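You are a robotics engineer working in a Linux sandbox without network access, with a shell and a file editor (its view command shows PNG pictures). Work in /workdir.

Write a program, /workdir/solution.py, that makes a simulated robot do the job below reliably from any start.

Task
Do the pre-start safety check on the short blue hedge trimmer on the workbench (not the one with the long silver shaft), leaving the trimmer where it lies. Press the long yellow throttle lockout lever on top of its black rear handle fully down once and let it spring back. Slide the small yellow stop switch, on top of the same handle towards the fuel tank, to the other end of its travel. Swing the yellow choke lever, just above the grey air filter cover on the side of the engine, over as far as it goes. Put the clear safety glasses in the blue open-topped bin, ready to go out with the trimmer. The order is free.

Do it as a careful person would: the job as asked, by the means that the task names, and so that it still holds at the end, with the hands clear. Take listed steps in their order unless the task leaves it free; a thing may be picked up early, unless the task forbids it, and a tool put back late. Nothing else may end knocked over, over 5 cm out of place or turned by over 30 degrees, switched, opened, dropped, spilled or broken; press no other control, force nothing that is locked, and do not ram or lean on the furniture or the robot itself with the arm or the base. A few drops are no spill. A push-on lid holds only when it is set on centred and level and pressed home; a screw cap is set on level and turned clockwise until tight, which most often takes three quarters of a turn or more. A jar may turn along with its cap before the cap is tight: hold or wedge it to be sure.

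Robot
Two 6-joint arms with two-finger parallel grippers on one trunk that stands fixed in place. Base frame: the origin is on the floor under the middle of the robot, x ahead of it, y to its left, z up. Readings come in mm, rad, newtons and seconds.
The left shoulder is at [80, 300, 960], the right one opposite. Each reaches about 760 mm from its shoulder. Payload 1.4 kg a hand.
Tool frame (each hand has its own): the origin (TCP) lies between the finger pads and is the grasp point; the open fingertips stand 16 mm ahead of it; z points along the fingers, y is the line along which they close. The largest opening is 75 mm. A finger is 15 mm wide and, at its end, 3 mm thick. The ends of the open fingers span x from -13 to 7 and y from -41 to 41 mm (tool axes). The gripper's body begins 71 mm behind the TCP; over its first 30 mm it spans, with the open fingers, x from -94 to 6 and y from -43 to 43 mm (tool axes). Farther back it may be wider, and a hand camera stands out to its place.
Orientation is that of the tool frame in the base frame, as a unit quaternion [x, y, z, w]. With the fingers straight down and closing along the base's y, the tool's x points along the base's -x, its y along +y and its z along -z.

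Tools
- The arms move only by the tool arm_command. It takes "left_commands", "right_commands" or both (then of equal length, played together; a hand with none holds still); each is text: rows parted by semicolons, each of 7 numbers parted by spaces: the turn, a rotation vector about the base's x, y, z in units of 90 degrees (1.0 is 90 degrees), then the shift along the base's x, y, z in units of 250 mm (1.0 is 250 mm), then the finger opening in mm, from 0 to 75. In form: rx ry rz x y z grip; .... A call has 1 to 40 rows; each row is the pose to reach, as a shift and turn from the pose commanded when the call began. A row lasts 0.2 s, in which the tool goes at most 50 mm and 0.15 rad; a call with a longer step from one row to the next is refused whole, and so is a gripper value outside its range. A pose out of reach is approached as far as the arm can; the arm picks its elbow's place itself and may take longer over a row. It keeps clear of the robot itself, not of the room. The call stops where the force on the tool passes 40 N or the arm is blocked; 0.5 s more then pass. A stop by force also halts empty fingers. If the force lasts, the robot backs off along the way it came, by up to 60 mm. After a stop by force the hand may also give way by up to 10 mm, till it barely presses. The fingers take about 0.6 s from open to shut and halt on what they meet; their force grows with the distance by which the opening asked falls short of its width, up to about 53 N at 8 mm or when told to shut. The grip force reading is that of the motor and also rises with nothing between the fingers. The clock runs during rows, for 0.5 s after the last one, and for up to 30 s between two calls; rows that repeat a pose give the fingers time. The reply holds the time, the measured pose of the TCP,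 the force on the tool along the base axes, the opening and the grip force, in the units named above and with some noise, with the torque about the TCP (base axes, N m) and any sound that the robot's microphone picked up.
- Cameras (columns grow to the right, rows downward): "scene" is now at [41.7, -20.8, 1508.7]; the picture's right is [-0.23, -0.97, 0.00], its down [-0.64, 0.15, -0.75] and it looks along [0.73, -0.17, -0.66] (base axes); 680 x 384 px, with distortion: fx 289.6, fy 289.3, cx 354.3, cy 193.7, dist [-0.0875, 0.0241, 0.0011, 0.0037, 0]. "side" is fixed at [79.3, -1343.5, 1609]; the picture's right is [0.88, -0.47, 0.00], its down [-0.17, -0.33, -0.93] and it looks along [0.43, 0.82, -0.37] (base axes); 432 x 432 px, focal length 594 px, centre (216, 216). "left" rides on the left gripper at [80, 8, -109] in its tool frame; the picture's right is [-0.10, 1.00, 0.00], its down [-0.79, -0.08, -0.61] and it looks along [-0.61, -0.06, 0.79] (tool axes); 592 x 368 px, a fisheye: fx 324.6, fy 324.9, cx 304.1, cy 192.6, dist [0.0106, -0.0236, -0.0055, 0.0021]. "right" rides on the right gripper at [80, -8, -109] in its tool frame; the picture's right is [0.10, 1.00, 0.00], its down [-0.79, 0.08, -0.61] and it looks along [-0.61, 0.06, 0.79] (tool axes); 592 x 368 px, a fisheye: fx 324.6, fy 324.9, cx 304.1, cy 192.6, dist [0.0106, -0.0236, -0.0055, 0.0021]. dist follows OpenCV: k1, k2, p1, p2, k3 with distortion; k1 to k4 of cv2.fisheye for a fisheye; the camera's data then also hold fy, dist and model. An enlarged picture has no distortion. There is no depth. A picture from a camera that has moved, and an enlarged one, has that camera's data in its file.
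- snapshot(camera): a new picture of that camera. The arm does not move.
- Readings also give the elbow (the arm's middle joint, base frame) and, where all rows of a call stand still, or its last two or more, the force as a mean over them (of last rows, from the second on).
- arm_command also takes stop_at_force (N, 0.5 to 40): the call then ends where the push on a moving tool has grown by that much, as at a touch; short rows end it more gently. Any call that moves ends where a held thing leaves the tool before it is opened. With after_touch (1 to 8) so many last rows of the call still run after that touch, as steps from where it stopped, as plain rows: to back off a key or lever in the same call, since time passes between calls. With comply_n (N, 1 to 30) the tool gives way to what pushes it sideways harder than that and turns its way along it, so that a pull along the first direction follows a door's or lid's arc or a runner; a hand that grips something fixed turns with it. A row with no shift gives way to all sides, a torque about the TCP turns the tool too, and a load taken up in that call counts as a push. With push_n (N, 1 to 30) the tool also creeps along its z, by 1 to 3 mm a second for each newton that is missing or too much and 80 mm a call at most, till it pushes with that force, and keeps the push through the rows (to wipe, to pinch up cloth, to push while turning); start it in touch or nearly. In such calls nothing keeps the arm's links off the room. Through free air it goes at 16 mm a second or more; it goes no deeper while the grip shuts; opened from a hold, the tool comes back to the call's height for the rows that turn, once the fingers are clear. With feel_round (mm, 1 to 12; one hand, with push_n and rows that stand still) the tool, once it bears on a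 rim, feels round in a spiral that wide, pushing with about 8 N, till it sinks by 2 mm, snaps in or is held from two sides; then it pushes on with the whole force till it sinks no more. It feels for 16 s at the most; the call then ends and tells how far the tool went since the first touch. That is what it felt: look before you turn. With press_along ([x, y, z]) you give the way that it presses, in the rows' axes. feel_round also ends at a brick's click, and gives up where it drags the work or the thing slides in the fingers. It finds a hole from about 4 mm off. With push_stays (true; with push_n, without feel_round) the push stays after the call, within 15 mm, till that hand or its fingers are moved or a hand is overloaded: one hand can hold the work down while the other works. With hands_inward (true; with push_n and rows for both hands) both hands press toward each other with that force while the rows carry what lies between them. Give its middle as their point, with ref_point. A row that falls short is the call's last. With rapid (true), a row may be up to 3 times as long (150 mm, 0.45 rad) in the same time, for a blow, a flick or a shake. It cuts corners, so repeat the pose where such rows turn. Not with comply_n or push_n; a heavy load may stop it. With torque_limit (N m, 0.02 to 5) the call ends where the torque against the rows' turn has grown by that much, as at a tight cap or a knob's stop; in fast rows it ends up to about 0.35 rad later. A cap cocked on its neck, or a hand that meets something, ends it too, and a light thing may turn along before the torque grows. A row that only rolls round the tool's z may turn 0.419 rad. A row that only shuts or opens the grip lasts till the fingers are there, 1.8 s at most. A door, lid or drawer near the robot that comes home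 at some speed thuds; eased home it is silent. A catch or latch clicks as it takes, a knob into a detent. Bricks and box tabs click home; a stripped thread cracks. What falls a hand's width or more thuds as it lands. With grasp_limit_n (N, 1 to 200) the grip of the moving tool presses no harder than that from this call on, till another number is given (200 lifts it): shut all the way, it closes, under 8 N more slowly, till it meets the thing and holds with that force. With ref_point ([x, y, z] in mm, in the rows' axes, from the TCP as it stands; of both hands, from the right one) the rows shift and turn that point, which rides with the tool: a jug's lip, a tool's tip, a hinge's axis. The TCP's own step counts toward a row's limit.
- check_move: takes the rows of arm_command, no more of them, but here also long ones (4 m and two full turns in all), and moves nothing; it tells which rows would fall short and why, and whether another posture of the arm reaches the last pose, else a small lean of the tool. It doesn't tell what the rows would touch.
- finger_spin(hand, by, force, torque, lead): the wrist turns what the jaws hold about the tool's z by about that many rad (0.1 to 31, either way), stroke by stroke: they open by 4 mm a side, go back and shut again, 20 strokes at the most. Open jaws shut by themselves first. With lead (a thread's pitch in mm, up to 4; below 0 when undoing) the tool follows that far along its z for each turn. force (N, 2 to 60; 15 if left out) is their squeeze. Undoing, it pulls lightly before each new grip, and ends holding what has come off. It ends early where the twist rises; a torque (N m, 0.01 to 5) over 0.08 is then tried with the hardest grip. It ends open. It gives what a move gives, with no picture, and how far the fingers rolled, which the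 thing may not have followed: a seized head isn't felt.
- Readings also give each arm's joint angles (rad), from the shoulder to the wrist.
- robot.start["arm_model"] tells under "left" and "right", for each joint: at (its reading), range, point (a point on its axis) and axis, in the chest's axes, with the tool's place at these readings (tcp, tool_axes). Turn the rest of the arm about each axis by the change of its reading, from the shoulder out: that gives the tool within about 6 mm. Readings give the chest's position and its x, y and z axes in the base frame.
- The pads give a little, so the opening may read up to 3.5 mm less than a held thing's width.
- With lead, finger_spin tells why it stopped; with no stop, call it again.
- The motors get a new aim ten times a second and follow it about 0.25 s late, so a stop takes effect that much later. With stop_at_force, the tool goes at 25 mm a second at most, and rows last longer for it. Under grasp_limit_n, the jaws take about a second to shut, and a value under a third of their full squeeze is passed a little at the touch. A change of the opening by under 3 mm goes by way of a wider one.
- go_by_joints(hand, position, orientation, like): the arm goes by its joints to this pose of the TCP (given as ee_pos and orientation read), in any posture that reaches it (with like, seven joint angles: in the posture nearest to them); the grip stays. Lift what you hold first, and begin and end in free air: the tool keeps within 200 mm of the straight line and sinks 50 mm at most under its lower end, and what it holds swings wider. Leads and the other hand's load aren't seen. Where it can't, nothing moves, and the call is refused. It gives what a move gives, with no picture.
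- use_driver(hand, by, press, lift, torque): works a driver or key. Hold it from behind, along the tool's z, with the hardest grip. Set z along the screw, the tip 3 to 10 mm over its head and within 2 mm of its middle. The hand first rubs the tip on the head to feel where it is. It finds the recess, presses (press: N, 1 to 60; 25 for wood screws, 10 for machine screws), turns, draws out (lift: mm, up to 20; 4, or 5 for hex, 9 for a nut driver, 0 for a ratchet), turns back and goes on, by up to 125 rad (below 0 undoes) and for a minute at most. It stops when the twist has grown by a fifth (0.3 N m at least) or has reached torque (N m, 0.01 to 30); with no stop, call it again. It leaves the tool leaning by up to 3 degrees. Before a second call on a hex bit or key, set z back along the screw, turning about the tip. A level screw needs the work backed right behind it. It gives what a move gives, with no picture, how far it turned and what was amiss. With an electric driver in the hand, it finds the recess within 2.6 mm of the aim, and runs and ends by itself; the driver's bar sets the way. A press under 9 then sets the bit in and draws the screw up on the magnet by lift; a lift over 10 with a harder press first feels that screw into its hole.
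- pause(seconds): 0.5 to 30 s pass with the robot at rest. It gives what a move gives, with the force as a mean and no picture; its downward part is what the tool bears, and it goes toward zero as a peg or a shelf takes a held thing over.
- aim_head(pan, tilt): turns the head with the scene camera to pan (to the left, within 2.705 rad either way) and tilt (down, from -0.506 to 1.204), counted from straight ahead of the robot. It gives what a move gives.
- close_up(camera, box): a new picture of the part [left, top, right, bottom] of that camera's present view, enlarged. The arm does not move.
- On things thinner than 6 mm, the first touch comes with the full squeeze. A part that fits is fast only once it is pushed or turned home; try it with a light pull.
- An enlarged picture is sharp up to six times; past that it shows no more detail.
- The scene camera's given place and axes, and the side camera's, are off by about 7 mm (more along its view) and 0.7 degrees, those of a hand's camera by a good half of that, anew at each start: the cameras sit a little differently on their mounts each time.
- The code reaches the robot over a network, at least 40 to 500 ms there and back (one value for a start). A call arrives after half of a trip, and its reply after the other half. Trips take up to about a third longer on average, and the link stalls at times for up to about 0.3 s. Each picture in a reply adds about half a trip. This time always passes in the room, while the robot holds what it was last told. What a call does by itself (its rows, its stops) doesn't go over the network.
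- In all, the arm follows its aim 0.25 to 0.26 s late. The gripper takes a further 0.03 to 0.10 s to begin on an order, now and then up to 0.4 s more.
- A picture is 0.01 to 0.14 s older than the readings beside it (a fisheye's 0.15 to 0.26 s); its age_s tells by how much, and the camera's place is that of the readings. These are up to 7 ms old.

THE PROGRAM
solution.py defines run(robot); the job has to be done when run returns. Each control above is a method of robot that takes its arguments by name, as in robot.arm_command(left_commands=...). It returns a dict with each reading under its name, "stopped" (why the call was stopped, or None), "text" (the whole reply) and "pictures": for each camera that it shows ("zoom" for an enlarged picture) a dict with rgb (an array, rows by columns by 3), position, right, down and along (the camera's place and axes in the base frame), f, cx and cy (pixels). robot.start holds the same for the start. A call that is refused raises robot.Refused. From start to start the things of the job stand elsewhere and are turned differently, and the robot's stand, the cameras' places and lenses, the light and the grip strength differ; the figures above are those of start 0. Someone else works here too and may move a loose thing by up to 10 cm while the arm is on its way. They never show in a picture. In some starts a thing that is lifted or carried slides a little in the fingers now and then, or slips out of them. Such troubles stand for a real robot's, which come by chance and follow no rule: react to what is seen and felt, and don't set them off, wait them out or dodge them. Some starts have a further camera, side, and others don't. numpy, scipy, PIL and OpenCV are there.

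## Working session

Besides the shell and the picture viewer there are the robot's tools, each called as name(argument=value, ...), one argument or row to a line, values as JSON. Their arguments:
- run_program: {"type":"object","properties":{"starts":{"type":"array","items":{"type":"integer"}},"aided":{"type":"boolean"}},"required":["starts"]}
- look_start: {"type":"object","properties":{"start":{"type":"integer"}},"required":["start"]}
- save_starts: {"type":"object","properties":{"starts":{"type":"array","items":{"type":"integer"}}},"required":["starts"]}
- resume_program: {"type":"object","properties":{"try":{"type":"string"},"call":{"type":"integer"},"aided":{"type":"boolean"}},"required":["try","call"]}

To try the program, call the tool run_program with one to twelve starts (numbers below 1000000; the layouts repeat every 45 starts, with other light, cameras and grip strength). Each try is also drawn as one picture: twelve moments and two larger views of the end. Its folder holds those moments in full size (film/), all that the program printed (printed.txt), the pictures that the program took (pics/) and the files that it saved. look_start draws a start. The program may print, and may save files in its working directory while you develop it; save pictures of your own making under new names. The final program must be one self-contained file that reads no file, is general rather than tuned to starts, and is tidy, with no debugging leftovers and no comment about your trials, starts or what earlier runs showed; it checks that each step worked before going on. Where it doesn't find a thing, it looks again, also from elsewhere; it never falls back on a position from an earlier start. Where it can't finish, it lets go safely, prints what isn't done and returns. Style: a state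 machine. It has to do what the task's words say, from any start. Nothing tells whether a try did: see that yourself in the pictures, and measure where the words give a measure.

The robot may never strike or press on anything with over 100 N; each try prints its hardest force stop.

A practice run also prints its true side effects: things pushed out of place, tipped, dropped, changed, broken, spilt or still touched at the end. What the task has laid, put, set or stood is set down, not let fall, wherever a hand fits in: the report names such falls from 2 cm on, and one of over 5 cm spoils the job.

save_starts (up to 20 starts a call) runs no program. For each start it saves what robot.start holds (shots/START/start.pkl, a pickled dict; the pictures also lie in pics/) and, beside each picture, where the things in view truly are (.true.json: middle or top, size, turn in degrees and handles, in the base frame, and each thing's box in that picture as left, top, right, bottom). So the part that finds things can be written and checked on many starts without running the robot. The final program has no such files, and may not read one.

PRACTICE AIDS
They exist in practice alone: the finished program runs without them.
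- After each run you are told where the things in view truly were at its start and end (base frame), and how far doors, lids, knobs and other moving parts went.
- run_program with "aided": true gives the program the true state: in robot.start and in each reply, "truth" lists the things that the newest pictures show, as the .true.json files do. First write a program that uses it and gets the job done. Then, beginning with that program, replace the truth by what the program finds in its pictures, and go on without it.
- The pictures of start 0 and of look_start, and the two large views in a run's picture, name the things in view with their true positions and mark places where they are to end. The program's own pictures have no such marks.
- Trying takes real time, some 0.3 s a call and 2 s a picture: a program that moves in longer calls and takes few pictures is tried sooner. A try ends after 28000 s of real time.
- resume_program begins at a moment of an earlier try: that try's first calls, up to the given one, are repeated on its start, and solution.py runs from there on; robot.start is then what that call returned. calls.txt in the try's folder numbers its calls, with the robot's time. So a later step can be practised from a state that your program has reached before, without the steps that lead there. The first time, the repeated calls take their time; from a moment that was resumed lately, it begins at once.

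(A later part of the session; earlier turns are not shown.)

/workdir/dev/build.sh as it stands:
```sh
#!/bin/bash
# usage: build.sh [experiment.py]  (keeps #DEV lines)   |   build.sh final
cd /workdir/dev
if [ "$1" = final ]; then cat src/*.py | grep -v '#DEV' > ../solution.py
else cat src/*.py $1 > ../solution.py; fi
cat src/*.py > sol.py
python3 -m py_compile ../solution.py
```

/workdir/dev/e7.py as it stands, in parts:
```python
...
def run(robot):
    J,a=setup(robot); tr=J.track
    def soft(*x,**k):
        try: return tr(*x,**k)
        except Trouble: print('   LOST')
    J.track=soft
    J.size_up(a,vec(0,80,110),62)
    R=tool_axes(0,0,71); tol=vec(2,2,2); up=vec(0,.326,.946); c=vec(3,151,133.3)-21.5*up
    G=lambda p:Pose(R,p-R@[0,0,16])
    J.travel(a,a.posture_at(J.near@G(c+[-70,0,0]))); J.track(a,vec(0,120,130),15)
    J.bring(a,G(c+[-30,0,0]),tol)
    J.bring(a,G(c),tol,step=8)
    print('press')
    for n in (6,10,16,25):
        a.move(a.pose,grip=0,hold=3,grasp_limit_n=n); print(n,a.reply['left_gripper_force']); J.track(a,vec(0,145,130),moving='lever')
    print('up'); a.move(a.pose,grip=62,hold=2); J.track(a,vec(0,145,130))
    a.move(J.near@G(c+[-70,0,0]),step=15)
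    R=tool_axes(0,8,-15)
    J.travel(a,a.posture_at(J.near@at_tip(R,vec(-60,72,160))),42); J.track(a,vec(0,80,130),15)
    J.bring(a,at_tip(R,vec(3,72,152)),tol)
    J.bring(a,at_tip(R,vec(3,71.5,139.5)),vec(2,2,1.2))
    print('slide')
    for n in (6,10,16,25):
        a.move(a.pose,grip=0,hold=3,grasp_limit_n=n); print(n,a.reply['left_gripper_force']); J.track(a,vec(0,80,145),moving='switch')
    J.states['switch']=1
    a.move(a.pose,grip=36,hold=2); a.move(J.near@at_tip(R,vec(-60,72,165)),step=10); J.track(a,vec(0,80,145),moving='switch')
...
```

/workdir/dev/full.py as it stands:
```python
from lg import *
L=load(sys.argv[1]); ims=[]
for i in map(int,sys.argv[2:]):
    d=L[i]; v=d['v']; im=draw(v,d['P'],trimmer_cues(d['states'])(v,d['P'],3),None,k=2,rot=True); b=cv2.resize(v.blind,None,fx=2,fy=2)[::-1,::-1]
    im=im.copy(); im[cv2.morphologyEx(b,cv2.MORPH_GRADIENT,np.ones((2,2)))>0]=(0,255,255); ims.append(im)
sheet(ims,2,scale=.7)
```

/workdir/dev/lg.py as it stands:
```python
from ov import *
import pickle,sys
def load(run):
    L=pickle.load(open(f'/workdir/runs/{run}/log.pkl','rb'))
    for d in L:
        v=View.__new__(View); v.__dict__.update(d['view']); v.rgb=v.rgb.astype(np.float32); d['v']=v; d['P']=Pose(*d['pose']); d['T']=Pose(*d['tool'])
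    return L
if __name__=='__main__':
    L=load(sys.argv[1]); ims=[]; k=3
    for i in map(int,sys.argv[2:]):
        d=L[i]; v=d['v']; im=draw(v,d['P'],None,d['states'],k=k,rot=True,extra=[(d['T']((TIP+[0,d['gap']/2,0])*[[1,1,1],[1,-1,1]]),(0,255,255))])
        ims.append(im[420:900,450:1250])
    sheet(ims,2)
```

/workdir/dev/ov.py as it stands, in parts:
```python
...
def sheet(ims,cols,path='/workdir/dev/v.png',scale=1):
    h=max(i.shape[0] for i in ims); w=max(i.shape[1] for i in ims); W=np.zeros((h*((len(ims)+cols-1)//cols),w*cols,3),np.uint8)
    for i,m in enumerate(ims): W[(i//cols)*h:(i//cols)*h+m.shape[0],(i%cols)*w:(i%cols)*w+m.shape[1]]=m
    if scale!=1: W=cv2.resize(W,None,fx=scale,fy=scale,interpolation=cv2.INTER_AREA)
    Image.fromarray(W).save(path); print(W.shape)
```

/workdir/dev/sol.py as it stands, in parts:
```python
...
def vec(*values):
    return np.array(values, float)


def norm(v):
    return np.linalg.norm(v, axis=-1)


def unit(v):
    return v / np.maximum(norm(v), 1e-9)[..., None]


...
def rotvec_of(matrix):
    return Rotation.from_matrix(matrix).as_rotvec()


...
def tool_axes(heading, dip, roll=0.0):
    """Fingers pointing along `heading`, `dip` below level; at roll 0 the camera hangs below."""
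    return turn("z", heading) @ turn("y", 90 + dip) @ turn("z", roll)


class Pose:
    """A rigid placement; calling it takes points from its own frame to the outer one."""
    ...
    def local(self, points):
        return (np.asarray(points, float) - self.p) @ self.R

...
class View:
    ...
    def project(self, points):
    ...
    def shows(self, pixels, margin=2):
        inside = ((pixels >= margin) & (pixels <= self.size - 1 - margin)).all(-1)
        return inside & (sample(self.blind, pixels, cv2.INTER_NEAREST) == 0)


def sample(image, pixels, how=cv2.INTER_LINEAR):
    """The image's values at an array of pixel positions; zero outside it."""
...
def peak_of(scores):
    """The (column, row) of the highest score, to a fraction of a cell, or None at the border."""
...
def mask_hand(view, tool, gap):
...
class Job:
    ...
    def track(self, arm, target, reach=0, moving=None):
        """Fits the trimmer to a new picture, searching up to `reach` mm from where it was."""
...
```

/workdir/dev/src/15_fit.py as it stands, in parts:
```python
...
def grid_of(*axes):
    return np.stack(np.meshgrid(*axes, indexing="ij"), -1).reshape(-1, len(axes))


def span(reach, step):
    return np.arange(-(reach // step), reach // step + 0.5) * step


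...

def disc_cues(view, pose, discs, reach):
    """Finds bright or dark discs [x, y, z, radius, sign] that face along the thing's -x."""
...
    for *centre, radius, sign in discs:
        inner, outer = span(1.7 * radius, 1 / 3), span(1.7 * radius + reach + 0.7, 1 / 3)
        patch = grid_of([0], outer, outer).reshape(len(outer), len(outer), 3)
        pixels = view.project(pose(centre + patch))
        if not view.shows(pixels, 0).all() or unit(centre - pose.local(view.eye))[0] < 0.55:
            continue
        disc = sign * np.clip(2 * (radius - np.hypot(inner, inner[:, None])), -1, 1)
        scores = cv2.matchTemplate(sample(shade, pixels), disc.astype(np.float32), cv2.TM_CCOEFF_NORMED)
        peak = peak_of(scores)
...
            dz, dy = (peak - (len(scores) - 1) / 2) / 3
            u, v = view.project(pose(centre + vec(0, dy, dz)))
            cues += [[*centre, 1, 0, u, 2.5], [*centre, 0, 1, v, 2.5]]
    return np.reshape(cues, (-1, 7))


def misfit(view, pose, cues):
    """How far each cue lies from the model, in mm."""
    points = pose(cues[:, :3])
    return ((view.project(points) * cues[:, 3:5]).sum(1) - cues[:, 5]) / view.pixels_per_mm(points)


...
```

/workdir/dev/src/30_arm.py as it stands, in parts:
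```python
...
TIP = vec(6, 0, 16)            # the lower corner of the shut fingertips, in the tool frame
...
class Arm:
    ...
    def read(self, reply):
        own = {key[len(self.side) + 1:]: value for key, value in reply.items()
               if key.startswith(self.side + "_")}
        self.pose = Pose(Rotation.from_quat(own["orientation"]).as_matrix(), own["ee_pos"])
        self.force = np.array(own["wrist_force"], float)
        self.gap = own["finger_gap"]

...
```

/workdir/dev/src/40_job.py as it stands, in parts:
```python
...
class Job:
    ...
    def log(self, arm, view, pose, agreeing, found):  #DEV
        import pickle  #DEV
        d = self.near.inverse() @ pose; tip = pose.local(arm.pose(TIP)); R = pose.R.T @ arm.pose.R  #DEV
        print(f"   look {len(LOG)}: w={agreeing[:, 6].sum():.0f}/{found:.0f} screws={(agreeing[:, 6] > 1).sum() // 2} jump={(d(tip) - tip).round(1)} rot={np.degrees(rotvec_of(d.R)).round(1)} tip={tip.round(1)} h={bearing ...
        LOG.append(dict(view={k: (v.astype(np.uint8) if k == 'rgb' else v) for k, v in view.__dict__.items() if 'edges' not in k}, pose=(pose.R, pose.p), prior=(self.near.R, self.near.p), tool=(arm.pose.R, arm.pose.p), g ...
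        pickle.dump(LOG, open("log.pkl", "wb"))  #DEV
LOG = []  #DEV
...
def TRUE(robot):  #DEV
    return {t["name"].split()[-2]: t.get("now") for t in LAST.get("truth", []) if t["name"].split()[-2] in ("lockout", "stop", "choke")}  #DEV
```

run_program(
  starts=[2],
  aided=true,
)

```text
start 2: the program crashed; ended at 72 s after 52 calls; force stops 0; side effects: trimmer is still touched; trimmer choke was not taken as far as it goes; picture: runs/015_start2/film.png
truly, at the start (base frame, mm): short hedge trimmer throttle lockout lever middle [690.0, 310.0, 1046.0], turned to -0.0 degrees (shut 0.0, open 9.0); short hedge trimmer stop switch middle [690.0, 251.0, 1065.0], slid to -0.0 (shut 0.0, open 11.0); short hedge trimmer choke lever middle [628.0, 39.0, 1065.0], turned to 0.0 degrees (shut 0.0, open 45.0); safety glasses middle [541.0, -123.0, 941.0], turned 93.0 degrees; parts bin middle [599.0, -405.0, 982.0], turned -40.0 degrees; safety glasses left temple middle [510.0, -130.0, 947.0], turned to -0.0 degrees (shut 0.0, open 88.0); safety glasses right temple middle [517.0, -120.0, 947.0], turned to -0.0 degrees (shut 0.0, open 88.0); short hedge trimmer throttle trigger middle [690.0, 272.0, 1012.0], turned to -0.0 degrees (shut 0.0, open 22.0); short hedge trimmer primer bulb middle [632.0, 98.0, 995.0], slid to -0.0 (shut 0.0, open 6.0); short hedge trimmer filter cover knob middle [586.0, 45.0, 1023.0], turned to 0.0 degrees (shut 0.0, open 90.0); short hedge trimmer air filter cover middle [601.0, 45.0, 1024.0], turned to 0.0 degrees (shut 0.0, open 100.0); short hedge trimmer fuel cap middle [690.0, 170.0, 1062.0], turned -90.0 degrees; short hedge trimmer starter handle middle [645.0, 135.0, 1123.0], slid to -0.0 (shut 0.0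, open 450.0); short hedge trimmer spark plug boot middle [655.0, -30.0, 1036.0], turned to -0.0 degrees (shut 0.0, open 38.0); short hedge trimmer middle [692.0, 126.0, 1024.0], turned -90.0 degrees
truly, at the end (base frame, mm): short hedge trimmer throttle lockout lever middle [690.0, 310.0, 1046.0], turned to -0.0 degrees (shut 0.0, open 9.0); short hedge trimmer stop switch middle [690.0, 251.0, 1065.0], slid to -0.0 (shut 0.0, open 11.0); short hedge trimmer choke lever middle [628.0, 39.0, 1065.0], turned to 0.0 degrees (shut 0.0, open 45.0); safety glasses middle [541.0, -123.0, 941.0], turned 93.0 degrees; parts bin middle [599.0, -405.0, 982.0], turned -40.0 degrees; short hedge trimmer throttle trigger middle [690.0, 272.0, 1012.0], turned to -0.0 degrees (shut 0.0, open 22.0); short hedge trimmer fuel cap middle [690.0, 170.0, 1062.0], turned -90.0 degrees; short hedge trimmer starter handle middle [645.0, 135.0, 1123.0], slid to -0.0 (shut 0.0, open 450.0); short hedge trimmer middle [692.0, 126.0, 1024.0], turned -90.0 degrees; safety glasses left temple middle [510.0, -130.0, 947.0], turned to -0.0 degrees (shut 0.0, open 88.0); short hedge trimmer air filter cover middle [601.0, 45.0, 1024.0], turned to 0.0 degrees (shut 0.0, open 100.0); short hedge trimmer filter cover knob middle [586.0, 45.0, 1023.0], turned to 0.0 degrees (shut 0.0, open 90.0); safety glasses right temple middle [517.0, -120.0, 947.0], turned to -0.0 degrees (shut 0.0, open 88.0); short hedge trimmer spark plug boot middle [655.0, -30.0, 1036.0], turned to -0.0 degrees (shut 0.0, open 38.0)
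truly, parts that move: short hedge trimmer throttle lockout lever turns from 0 (shut) to 9 (open) degrees: -0 at the start, -0 to 9 on the way, -0 at the end; short hedge trimmer stop switch slides from 0 (shut) to 11 (open) mm: -0 at the start, -0 to -0 on the way, -0 at the end; short hedge trimmer choke lever turns from 0 (shut) to 45 (open) degrees: 0 at the start, 0 to 0 on the way, 0 at the end; safety glasses left temple turns from 0 (shut) to 88 (open) degrees: -0 at the start, -0 to -0 on the way, -0 at the end; safety glasses right temple turns from 0 (shut) to 88 (open) degrees: -0 at the start, -0 to -0 on the way, -0 at the end; short hedge trimmer throttle trigger turns from 0 (shut) to 22 (open) degrees: -0 at the start, -0 to -0 on the way, -0 at the end; short hedge trimmer primer bulb slides from 0 (shut) to 6 (open) mm: -0 at the start, -0 to -0 on the way, -0 at the end; short hedge trimmer filter cover knob turns from 0 (shut) to 90 (open) degrees: 0 at the start, 0 to 0 on the way, 0 at the end
': -0.0, 'choke': 0.0}
16 16.6
   look 6: w=26/22 screws=4 jump=[ 0.1 -0.4  0.1] rot=[ 0.   0.1 -0. ] tip=[  3.7 149.8 108.5] h=1 dip=1 gap=35.4 F=[-2. -1. -0.] {'lockout': 9.0, 'stop': -0.0, 'choke': 0.0}
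25 22.8
   look 7: w=26/23 screws=4 jump=[ 0.   0.3 -0. ] rot=[0. 0. 0.] tip=[  3.7 149.9 108.5] h=1 dip=1 gap=35.3 F=[-2. -1.  0.] {'lockout': 9.0, 'stop': -0.0, 'choke': 0.0}
up
   look 8: w=32/33 screws=4 jump=[-0.1 -0.   0. ] rot=[-0.  0. -0.] tip=[  3.9 149.6 110.5] h=1 dip=0 gap=62.0 F=[-2.  0.  1.] {'lockout': -0.0, 'stop': 0.0, 'choke': 0.0}
   look 9: w=46/54 screws=3 jump=[ 1.2 -3.6  0.3] rot=[0.4 0.4 0.6] tip=[-65.1  76.2 171.3] h=0 dip=7 gap=42.0 F=[1. 1. 3.] {'lockout': -0.0, 'stop': 0.0, 'choke': 0.0}
   look 10: w=34/37 screws=1 jump=[0.4 2.9 0.6] rot=[ 0.   0.4 -0. ] tip=[  2.6  68.8 152.1] h=0 dip=7 gap=42.0 F=[-6.  1. -3.] {'lockout': -0.0, 'stop': 0.0, 'choke': 0.0}
   look 11: w=33/36 screws=1 jump=[-0.1  0.4 -0.3] rot=[-0.  -0.  -0.1] tip=[  3.5  70.7 151.7] h=-0 dip=8 gap=42.0 F=[-7.  1. -2.] {'lockout': -0.0, 'stop': 0.0, 'choke': 0.0}
   look 12: w=26/29 screws=0 jump=[-0.1 -0.8 -0.5] rot=[0.1 0.1 0.1] tip=[  4.5  73.4 145.3] h=-0 dip=7 gap=42.0 F=[-4.  1.  2.] {'lockout': -0.0, 'stop': -0.0, 'choke': 0.0}
   look 13: w=28/30 screws=0 jump=[ 0.3 -3.3  0.5] rot=[ 0.8  0.3 -0.5] tip=[  3.8  76.  143.9] h=1 dip=7 gap=42.0 F=[-1.  0.  3.] {'lockout': -0.0, 'stop': -0.0, 'choke': 0.0}
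   look 14: w=28/31 screws=0 jump=[-0.2 -1.  -0.1] rot=[ 0.1  0.1 -0. ] tip=[  4.4  73.2 144.3] h=0 dip=7 gap=42.0 F=[5. 1. 5.] {'lockout': -0.0, 'stop': -0.0, 'choke': 0.0}
   look 15: w=28/33 screws=0 jump=[-0.  -0.1 -0.2] rot=[0.1 0.4 0.3] tip=[  4.4  71.6 144.1] h=-0 dip=7 gap=42.0 F=[-2.  1.  4.] {'lockout': -0.0, 'stop': -0.0, 'choke': 0.0}
   look 16: w=26/32 screws=0 jump=[-0.1 -0.3 -0.1] rot=[0.2 0.1 0.3] tip=[  4.   71.6 143.7] h=-0 dip=7 gap=42.0 F=[-1.  2.  6.] {'lockout': -0.0, 'stop': -0.0, 'choke': 0.0}
Traceback (most recent call last):
  File "solution.py", line 736, in run
    J.bring(a,at_tip(R,vec(3,71.5,139.5)),vec(2,2,1.2))
    ~~~~~~~^^^^^^^^^^^^^^^^^^^^^^^^^^^^^^^^^^^^^^^^^^^^
  File "solution.py", line 686, in bring
    raise Trouble("the hand could not be lined up")
<run_path>.Trouble: the hand could not be lined up
```

```bash
cd /workdir/dev && cat ../runs/015_start2/printed.txt | cut -c1-200 | sed 's/rot=\[[^]]*\]//; s/screws=/s/' | head -32
```

```text
shift left [-2.6  3.   4.1]
   look 0: w=98/105 s8 jump=[14.8  7.2 -2.8]  tip=[-180.2   95.2  204.3] h=-3 dip=39 gap=62.0 F=[-5.  1. -6.] {'lockout': -0.0, 'stop': -0.0, 'choke': 0.0}
   look 1: w=49/56 s3 jump=[1.  6.  3.9]  tip=[-67.1 139.5 111.7] h=-1 dip=-0 gap=62.0 F=[ 1. -0. -0.] {'lockout': -0.0, 'stop': -0.0, 'choke': 0.0}
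   look 2: w=42/41 s4 jump=[-0.1  1.8 -0.9]  tip=[-26.6 148.4 110.7] h=-0 dip=1 gap=62.0 F=[ 0.  0. -1.] {'lockout': -0.0, 'stop': -0.0, 'choke': 0.0}
   look 3: w=33/34 s4 jump=[ 0.2  1.3 -0.3]  tip=[  3.2 148.6 111. ] h=0 dip=1 gap=62.0 F=[-4. -1.  1.] {'lockout': -0.0, 'stop': -0.0, 'choke': 0.0}
press
6 6.6
   look 4: w=27/23 s4 jump=[ 0.2 -0.2  0. ]  tip=[  3.8 149.8 108.6] h=1 dip=1 gap=35.5 F=[-3.  0.  1.] {'lockout': 9.0, 'stop': -0.0, 'choke': 0.0}
10 6.1
   look 5: w=26/22 s4 jump=[-0. -0. -0.]  tip=[  3.8 149.8 108.6] h=1 dip=1 gap=35.5 F=[-2.  0.  1.] {'lockout': 9.0, 'stop': -0.0, 'choke': 0.0}
16 16.6
   look 6: w=26/22 s4 jump=[ 0.1 -0.4  0.1]  tip=[  3.7 149.8 108.5] h=1 dip=1 gap=35.4 F=[-2. -1. -0.] {'lockout': 9.0, 'stop': -0.0, 'choke': 0.0}
25 22.8
   look 7: w=26/23 s4 jump=[ 0.   0.3 -0. ]  tip=[  3.7 149.9 108.5] h=1 dip=1 gap=35.3 F=[-2. -1.  0.] {'lockout': 9.0, 'stop': -0.0, 'choke': 0.0}
up
   look 8: w=32/33 s4 jump=[-0.1 -0.   0. ]  tip=[  3.9 149.6 110.5] h=1 dip=0 gap=62.0 F=[-2.  0.  1.] {'lockout': -0.0, 'stop': 0.0, 'choke': 0.0}
   look 9: w=46/54 s3 jump=[ 1.2 -3.6  0.3]  tip=[-65.1  76.2 171.3] h=0 dip=7 gap=42.0 F=[1. 1. 3.] {'lockout': -0.0, 'stop': 0.0, 'choke': 0.0}
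   look 10: w=34/37 s1 jump=[0.4 2.9 0.6]  tip=[  2.6  68.8 152.1] h=0 dip=7 gap=42.0 F=[-6.  1. -3.] {'lockout': -0.0, 'stop': 0.0, 'choke': 0.0}
   look 11: w=33/36 s1 jump=[-0.1  0.4 -0.3]  tip=[  3.5  70.7 151.7] h=-0 dip=8 gap=42.0 F=[-7.  1. -2.] {'lockout': -0.0, 'stop': 0.0, 'choke': 0.0}
   look 12: w=26/29 s0 jump=[-0.1 -0.8 -0.5]  tip=[  4.5  73.4 145.3] h=-0 dip=7 gap=42.0 F=[-4.  1.  2.] {'lockout': -0.0, 'stop': -0.0, 'choke': 0.0}
   look 13: w=28/30 s0 jump=[ 0.3 -3.3  0.5]  tip=[  3.8  76.  143.9] h=1 dip=7 gap=42.0 F=[-1.  0.  3.] {'lockout': -0.0, 'stop': -0.0, 'choke': 0.0}
   look 14: w=28/31 s0 jump=[-0.2 -1.  -0.1]  tip=[  4.4  73.2 144.3] h=0 dip=7 gap=42.0 F=[5. 1. 5.] {'lockout': -0.0, 'stop': -0.0, 'choke': 0.0}
   look 15: w=28/33 s0 jump=[-0.  -0.1 -0.2]  tip=[  4.4  71.6 144.1] h=-0 dip=7 gap=42.0 F=[-2.  1.  4.] {'lockout': -0.0, 'stop': -0.0, 'choke': 0.0}
   look 16: w=26/32 s0 jump=[-0.1 -0.3 -0.1]  tip=[  4.   71.6 143.7] h=-0 dip=7 gap=42.0 F=[-1.  2.  6.] {'lockout': -0.0, 'stop': -0.0, 'choke': 0.0}
Traceback (most recent call last):
  File "solution.py", line 736, in run
    J.bring(a,at_tip(R,vec(3,71.5,139.5)),vec(2,2,1.2))
    ~~~~~~~^^^^^^^^^^^^^^^^^^^^^^^^^^^^^^^^^^^^^^^^^^^^
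```

```bash
cd /workdir/dev && python3 full.py 015_start2 11 16 && python3 - <<'E'
from lg import *
a=np.array(Image.open('v.png')); L=load('015_start2')
b=np.array(Image.open(sorted(__import__('glob').glob('../runs/015_start2/film/*'))[-1]).convert('RGB')); print(sorted(__import__('glob').glob('../runs/015_start2/film/*'))[-4:],b.shape)
sheet([a,b],1)
for i in (11,12,16):
    d=L[i]; print(d['P'].local(d['T']((TIP+[0,21,0])*[[1,1,1],[1,-1,1]])).round(1))
E
```

```text
(515, 1658, 3)
['../runs/015_start2/film/08_58s.png', '../runs/015_start2/film/09_64s.png', '../runs/015_start2/film/10_69s.png', '../runs/015_start2/film/11_72s.png'] (400, 640, 3)
(1030, 1658, 3)
[[  2.7  91.  146.3]
 [  4.2  50.5 157. ]]
[[  3.9  93.7 139.9]
 [  5.2  53.2 150.7]]
[[  3.3  91.9 138.2]
 [  4.6  51.4 149.2]]
```

View /workdir/dev/v.png

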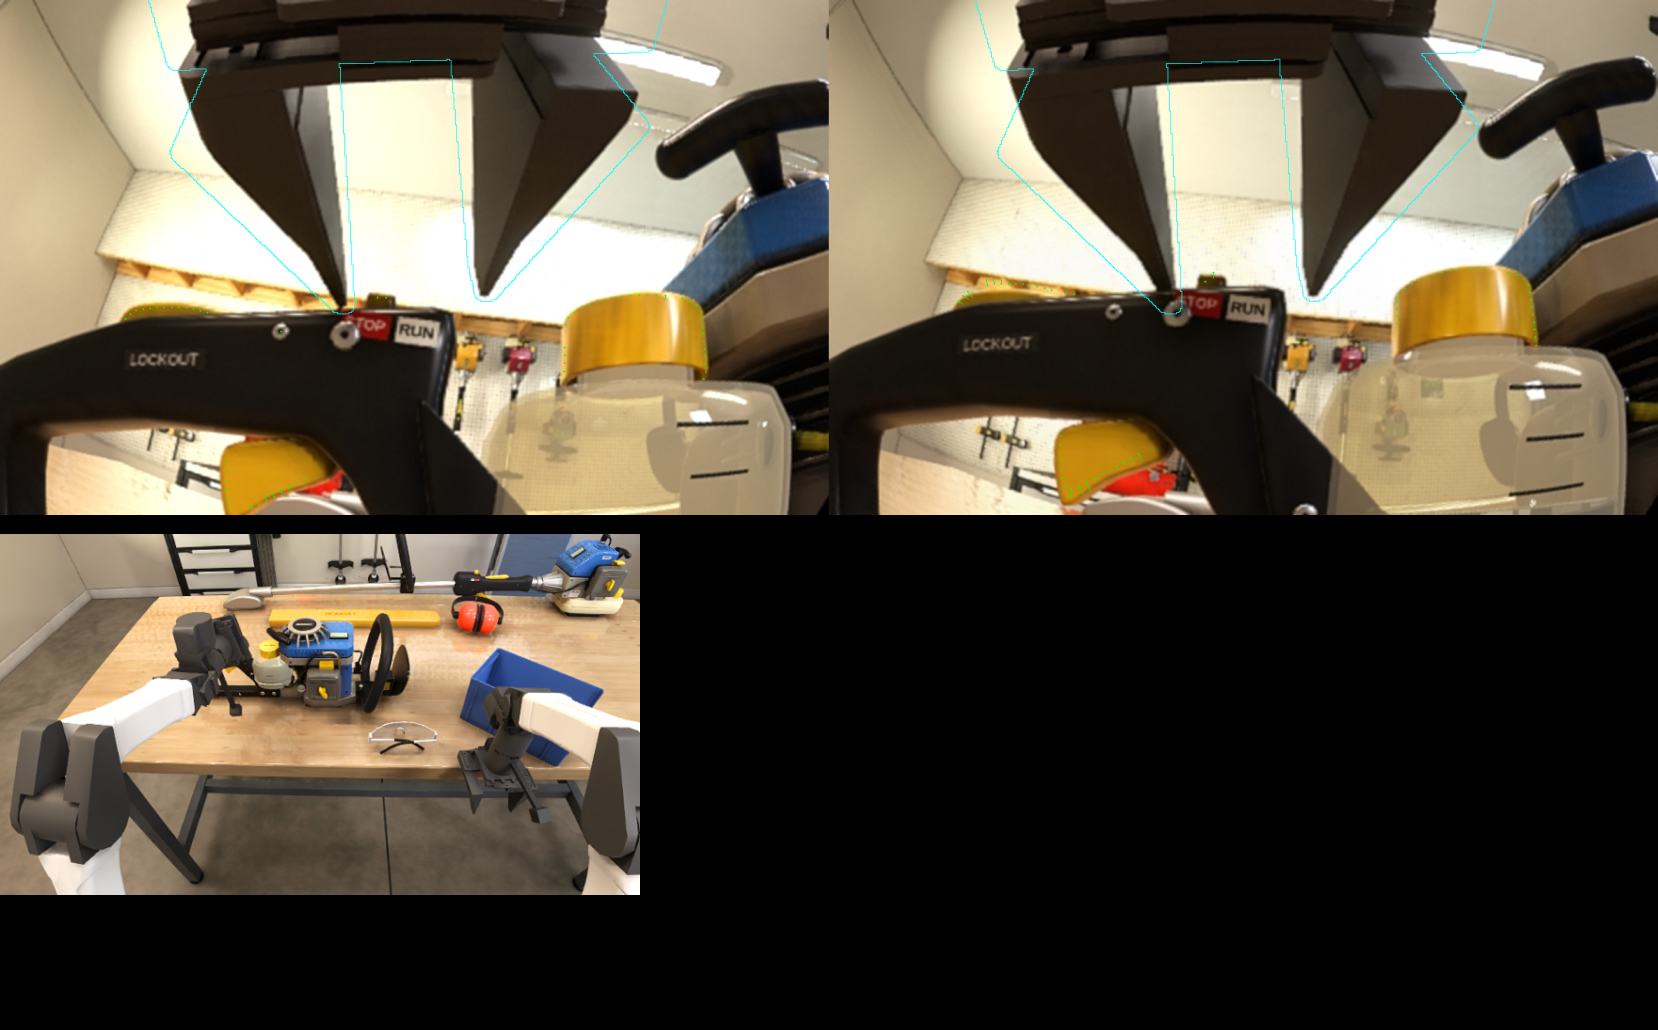

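```bash
cd /workdir/dev && python3 - <<'E'
p='src/15_fit.py'; s=open(p).read()
a=s.index('def disc_cues'); b=s.index('def misfit')
s=s[:a]+'''def disc_cues(view, pose, discs, reach):
    """Finds bright or dark discs [x, y, z, radius, sign] that face along the thing's -x."""
    shade, cues = np.log(view.rgb[..., 1] + 10), []
    for *centre, radius, sign in discs:
        if not view.shows(view.project(pose(centre)), 8) or unit(centre - pose.local(view.eye))[0] < 0.55:
            continue
        inner, outer = span(1.7 * radius, 1 / 3), span(1.7 * radius + reach + 0.7, 1 / 3)
        patch = grid_of([0], outer, outer).reshape(len(outer), len(outer), 3)
        patch = sample(shade, np.clip(view.project(pose(centre + patch)), 0, view.size - 1))
        disc = sign * np.clip(2 * (radius - np.hypot(inner, inner[:, None])), -1, 1)
        scores = cv2.matchTemplate(patch, disc.astype(np.float32), cv2.TM_CCOEFF_NORMED)
        peak = peak_of(scores)
        if peak is not None and scores.max() > 0.68:
            dz, dy = (peak - (len(scores) - 1) / 2) / 3
            u, v = view.project(pose(centre + vec(0, dy, dz)))
            cues += [[*centre, 1, 0, u, 2.5], [*centre, 0, 1, v, 2.5]]
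    return np.reshape(cues, (-1, 7))


'''+s[b:]
open(p,'w').write(s)
s=open('e7.py').read()
a=s.index("    R=tool_axes(0,0,71)"); b=s.index("    R=tool_axes(0,8,-15)")
s=s[:a]+"    tol=vec(2,2,2)\n"+s[b:].replace("tool_axes(0,8,-15)","tool_axes(0,12,15)").replace("vec(3,71.5,139.5)),vec(2,2,1.2)","vec(3,71.5,139)),vec(2,2,1.5)")
open('e7.py','w').write(s)
p='src/40_job.py'; s=open(p).read()
s=s.replace("screws={(agreeing[:, 6] > 1).sum() // 2} jump={(d(tip) - tip).round(1)} rot={np.degrees(rotvec_of(d.R)).round(1)} tip","s{(agreeing[:, 6] > 1).sum() // 2} j={norm(d(tip) - tip):.1f}/{np.degrees(norm(rotvec_of(d.R))):.1f} tip").replace(" F={arm.force.round(0)}\", TRUE(self.robot))","\", *TRUE(self.robot).values())").replace('f"   look {len(LOG)}: w=','f" L{len(LOG)} w=')
open(p,'w').write(s)
E
./build.sh e7.py
```

```text
(no output)
```

run_program(
  starts=[2],
  aided=true,
)

```text
start 2: the program crashed; ended at 11 s after 6 calls; force stops 0; side effects: trimmer lockout was not taken as far as it goes; trimmer choke was not taken as far as it goes; picture: runs/016_start2/film.png
truly, at the start (base frame, mm): short hedge trimmer throttle lockout lever middle [690.0, 310.0, 1046.0], turned to -0.0 degrees (shut 0.0, open 9.0); short hedge trimmer stop switch middle [690.0, 251.0, 1065.0], slid to -0.0 (shut 0.0, open 11.0); short hedge trimmer choke lever middle [628.0, 39.0, 1065.0], turned to 0.0 degrees (shut 0.0, open 45.0); safety glasses middle [541.0, -123.0, 941.0], turned 93.0 degrees; parts bin middle [599.0, -405.0, 982.0], turned -40.0 degrees; safety glasses left temple middle [510.0, -130.0, 947.0], turned to -0.0 degrees (shut 0.0, open 88.0); safety glasses right temple middle [517.0, -120.0, 947.0], turned to -0.0 degrees (shut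 0.0, open 88.0); short hedge trimmer throttle trigger middle [690.0, 272.0, 1012.0], turned to -0.0 degrees (shut 0.0, open 22.0); short hedge trimmer primer bulb middle [632.0, 98.0, 995.0], slid to -0.0 (shut 0.0, open 6.0); short hedge trimmer filter cover knob middle [586.0, 45.0, 1023.0], turned to 0.0 degrees (shut 0.0, open 90.0); short hedge trimmer air filter cover middle [601.0, 45.0, 1024.0], turned to 0.0 degrees (shut 0.0, open 100.0); short hedge trimmer fuel cap middle [690.0, 170.0, 1062.0], turned -90.0 degrees; short hedge trimmer starter handle middle [645.0, 135.0, 1123.0], slid to -0.0 (shut 0.0, open 450.0); short hedge trimmer spark plug boot middle [655.0, -30.0, 1036.0], turned to -0.0 degrees (shut 0.0, open 38.0); short hedge trimmer middle [692.0, 126.0, 1024.0], turned -90.0 degrees
truly, at the end (base frame, mm): short hedge trimmer throttle lockout lever middle [690.0, 310.0, 1046.0], turned to -0.0 degrees (shut 0.0, open 9.0); short hedge trimmer stop switch middle [690.0, 251.0, 1065.0], slid to -0.0 (shut 0.0, open 11.0); short hedge trimmer choke lever middle [628.0, 39.0, 1065.0], turned to 0.0 degrees (shut 0.0, open 45.0); safety glasses middle [541.0, -123.0, 941.0], turned 93.0 degrees; parts bin middle [599.0, -405.0, 982.0], turned -40.0 degrees; short hedge trimmer starter handle middle [645.0, 135.0, 1123.0], slid to -0.0 (shut 0.0, open 450.0); safety glasses left temple middle [510.0, -130.0, 947.0], turned to -0.0 degrees (shut 0.0, open 88.0); short hedge trimmer fuel cap middle [690.0, 170.0, 1062.0], turned -90.0 degrees; safety glasses right temple middle [517.0, -120.0, 947.0], turned to -0.0 degrees (shut 0.0, open 88.0); short hedge trimmer throttle trigger middle [690.0, 272.0, 1012.0], turned to -0.0 degrees (shut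 0.0, open 22.0); short hedge trimmer primer bulb middle [632.0, 98.0, 995.0], slid to -0.0 (shut 0.0, open 6.0); short hedge trimmer filter cover knob middle [586.0, 45.0, 1023.0], turned to 0.0 degrees (shut 0.0, open 90.0); short hedge trimmer air filter cover middle [601.0, 45.0, 1024.0], turned to 0.0 degrees (shut 0.0, open 100.0); short hedge trimmer middle [692.0, 126.0, 1024.0], turned -90.0 degrees; short hedge trimmer spark plug boot middle [655.0, -30.0, 1036.0], turned to -0.0 degrees (shut 0.0, open 38.0)
truly, parts that move: short hedge trimmer throttle lockout lever turns from 0 (shut) to 9 (open) degrees: -0 at the start, -0 to -0 on the way, -0 at the end; short hedge trimmer stop switch slides from 0 (shut) to 11 (open) mm: -0 at the start, -0 to -0 on the way, -0 at the end; short hedge trimmer choke lever turns from 0 (shut) to 45 (open) degrees: 0 at the start, 0 to 0 on the way, 0 at the end; safety glasses left temple turns from 0 (shut) to 88 (open) degrees: -0 at the start, -0 to -0 on the way, -0 at the end; safety glasses right temple turns from 0 (shut) to 88 (open) degrees: -0 at the start, -0 to -0 on the way, -0 at the end; short hedge trimmer throttle trigger turns from 0 (shut) to 22 (open) degrees: -0 at the start, -0 to -0 on the way, -0 at the end; short hedge trimmer primer bulb slides from 0 (shut) to 6 (open) mm: -0 at the start, -0 to -0 on the way, -0 at the end; short hedge trimmer filter cover knob turns from 0 (shut) to 90 (open) degrees: 0 at the start, 0 to 0 on the way, 0 at the end
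shift left [-2.6  3.   4.1]
Traceback (most recent call last):
  File "solution.py", line 722, in run
    J.size_up(a,vec(0,80,110),62)
    ~~~~~~~~~^^^^^^^^^^^^^^^^^^^^
  File "solution.py", line 695, in size_up
    return self.track(arm, target, 45)
           ~~~~~~~~~~^^^^^^^^^^^^^^^^^
  File "solution.py", line 719, in soft
    try: return tr(*x,**k)
                ~~^^^^^^^^
  File "solution.py", line 656, in track
    fits = [refine(view, self.near, cues, reaches, pivot, slack)
            ~~~~~~^^^^^^^^^^^^^^^^^^^^^^^^^^^^^^^^^^^^^^^^^^^^^^
  File "solution.py", line 326, in refine
    cues = find_cues(view, moved(change), reach)
  File "solution.py", line 417, in find
    return np.vstack([disc_cues(view, pose, SCREWS, reach), cover_cues(view, pose, reach)]
                      ~~~~~~~~~^^^^^^^^^^^^^^^^^^^^^^^^^^^
  File "solution.py", line 294, in disc_cues
    if not view.shows(view.project(pose(centre)), 8) or unit(centre - pose.local(view.eye))[0] < 0.55:
           ~~~~~~~~~~^^^^^^^^^^^^^^^^^^^^^^^^^^^^^^^
  File "solution.py", line 163, in shows
    return inside & (sample(self.blind, pixels, cv2.INTER_NEAREST) == 0)
                     ~~~~~~^^^^^^^^^^^^^^^^^^^^^^^^^^^^^^^^^^^^^^^
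  File "solution.py", line 172, in sample
    return values.reshape(-1, *image.shape[2:])[:count].reshape(*shape, *image.shape[2:])
           ~~~~~~~~~~~~~~~~~~~~~~~~~~~~~~~~~~~~~~~~~~~~~~~~~~~~^^^^^^^^^^^^^^^^^^^^^^^^^^
TypeError: reshape() takes exactly 1 argument (0 given)
```

```bash
cd /workdir/dev && sed -i 's/\[:count\].reshape(\*shape, \*image.shape\[2:\])/[:count].reshape(shape + image.shape[2:])/' src/10_geom.py && ./build.sh e7.py && cat > reg.py <<'E'
from lg import *
import sol,types,io,contextlib
def replay(run,show=True):
    L=load(run); J=Job.__new__(Job); J.obstacles={}; J.robot=None; out=[]
    def log(arm,view,pose,ag,found): out.append((ag[:,6].sum(),found,(ag[:,6]>1).sum()//2,pose.local(arm.pose(TIP))))
    J.log=log
    for i,d in enumerate(L):
        v=d['v']; v.blind[:]=0; mask_hand(v,d['T'],d['gap'])
        arm=types.SimpleNamespace(look=lambda:v,pose=d['T'],gap=d['gap']); J.near=Pose(*d['prior']); J.states=d['states']
        old=d['P'].local(d['T'](TIP)); far=norm(old-np.clip(old,[-70,-130,100],[0,150,150]))
        try: J.track(arm,np.clip(old,[-65,-130,100],[0,150,145]),45 if far>100 else 15 if far>35 else 0,d.get('moving')); ok=''
        except Trouble: ok='LOST'
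        w,f,s,t=out[-1]; print(f'{i}: {w:.0f}/{f:.0f} s{s} d={norm(t-old):.1f}{ok}',end=' | ')
    print()
if __name__=='__main__':
    for r in sys.argv[1:]: replay(r)
E
python3 reg.py 015_start2 013_start2
```

```text
0: 93/105 s7 d=0.1 | 1: 55/62 s4 d=0.9 | 2: 42/46 s4 d=0.1 | 3: 33/34 s4 d=0.0 | 4: 27/28 s4 d=0.0 | 5: 26/28 s4 d=0.0 | 6: 26/28 s4 d=0.0 | 7: 26/28 s4 d=0.0 | 8: 32/33 s4 d=0.0 | 9: 46/54 s3 d=0.0 | 10: 38/41 s2 d=0.2 | 11: 39/42 s2 d=0.1 | 12: 35/40 s2 d=0.2 | 13: 33/39 s2 d=1.3 | 14: 34/40 s2 d=1.5 | 15: 30/38 s1 d=1.8 | 16: 35/39 s2 d=2.2 | 
0: 90/101 s6 d=0.5 | 1: 54/60 s3 d=0.4 | 2: 48/58 s3 d=0.1 | 3: 49/58 s3 d=0.0 | 4: 48/59 s3 d=0.4 | 5: 49/60 s3 d=0.4 | 6: 52/56 s4 d=0.5 | 7: 52/56 s4 d=0.4 | 8: 45/48 s3 d=0.4 | 9: 44/48 s3 d=0.2 | 10: 44/48 s3 d=0.2 | 11: 45/48 s3 d=0.2 | 12: 52/56 s2 d=0.2 | 13: 50/60 s3 d=0.1 | 14: 48/58 s3 d=0.2 | 15: 47/58 s3 d=0.2 | 16: 47/57 s3 d=0.1 | 17: 46/56 s3 d=0.0 | 18: 48/55 s3 d=0.1 | 19: 46/54 s3 d=0.1 | 20: 48/54 s3 d=0.0 | 21: 48/54 s3 d=0.0 | 22: 48/56 s3 d=0.0 | 23: 49/58 s3 d=0.0 | 24: 48/57 s3 d=0.0 | 25: 54/57 s3 d=0.2 | 26: 90/104 s7 d=0.4 | 27: 61/64 s3 d=5.6 | 28: 31/42 s1 d=2.1 | 
```

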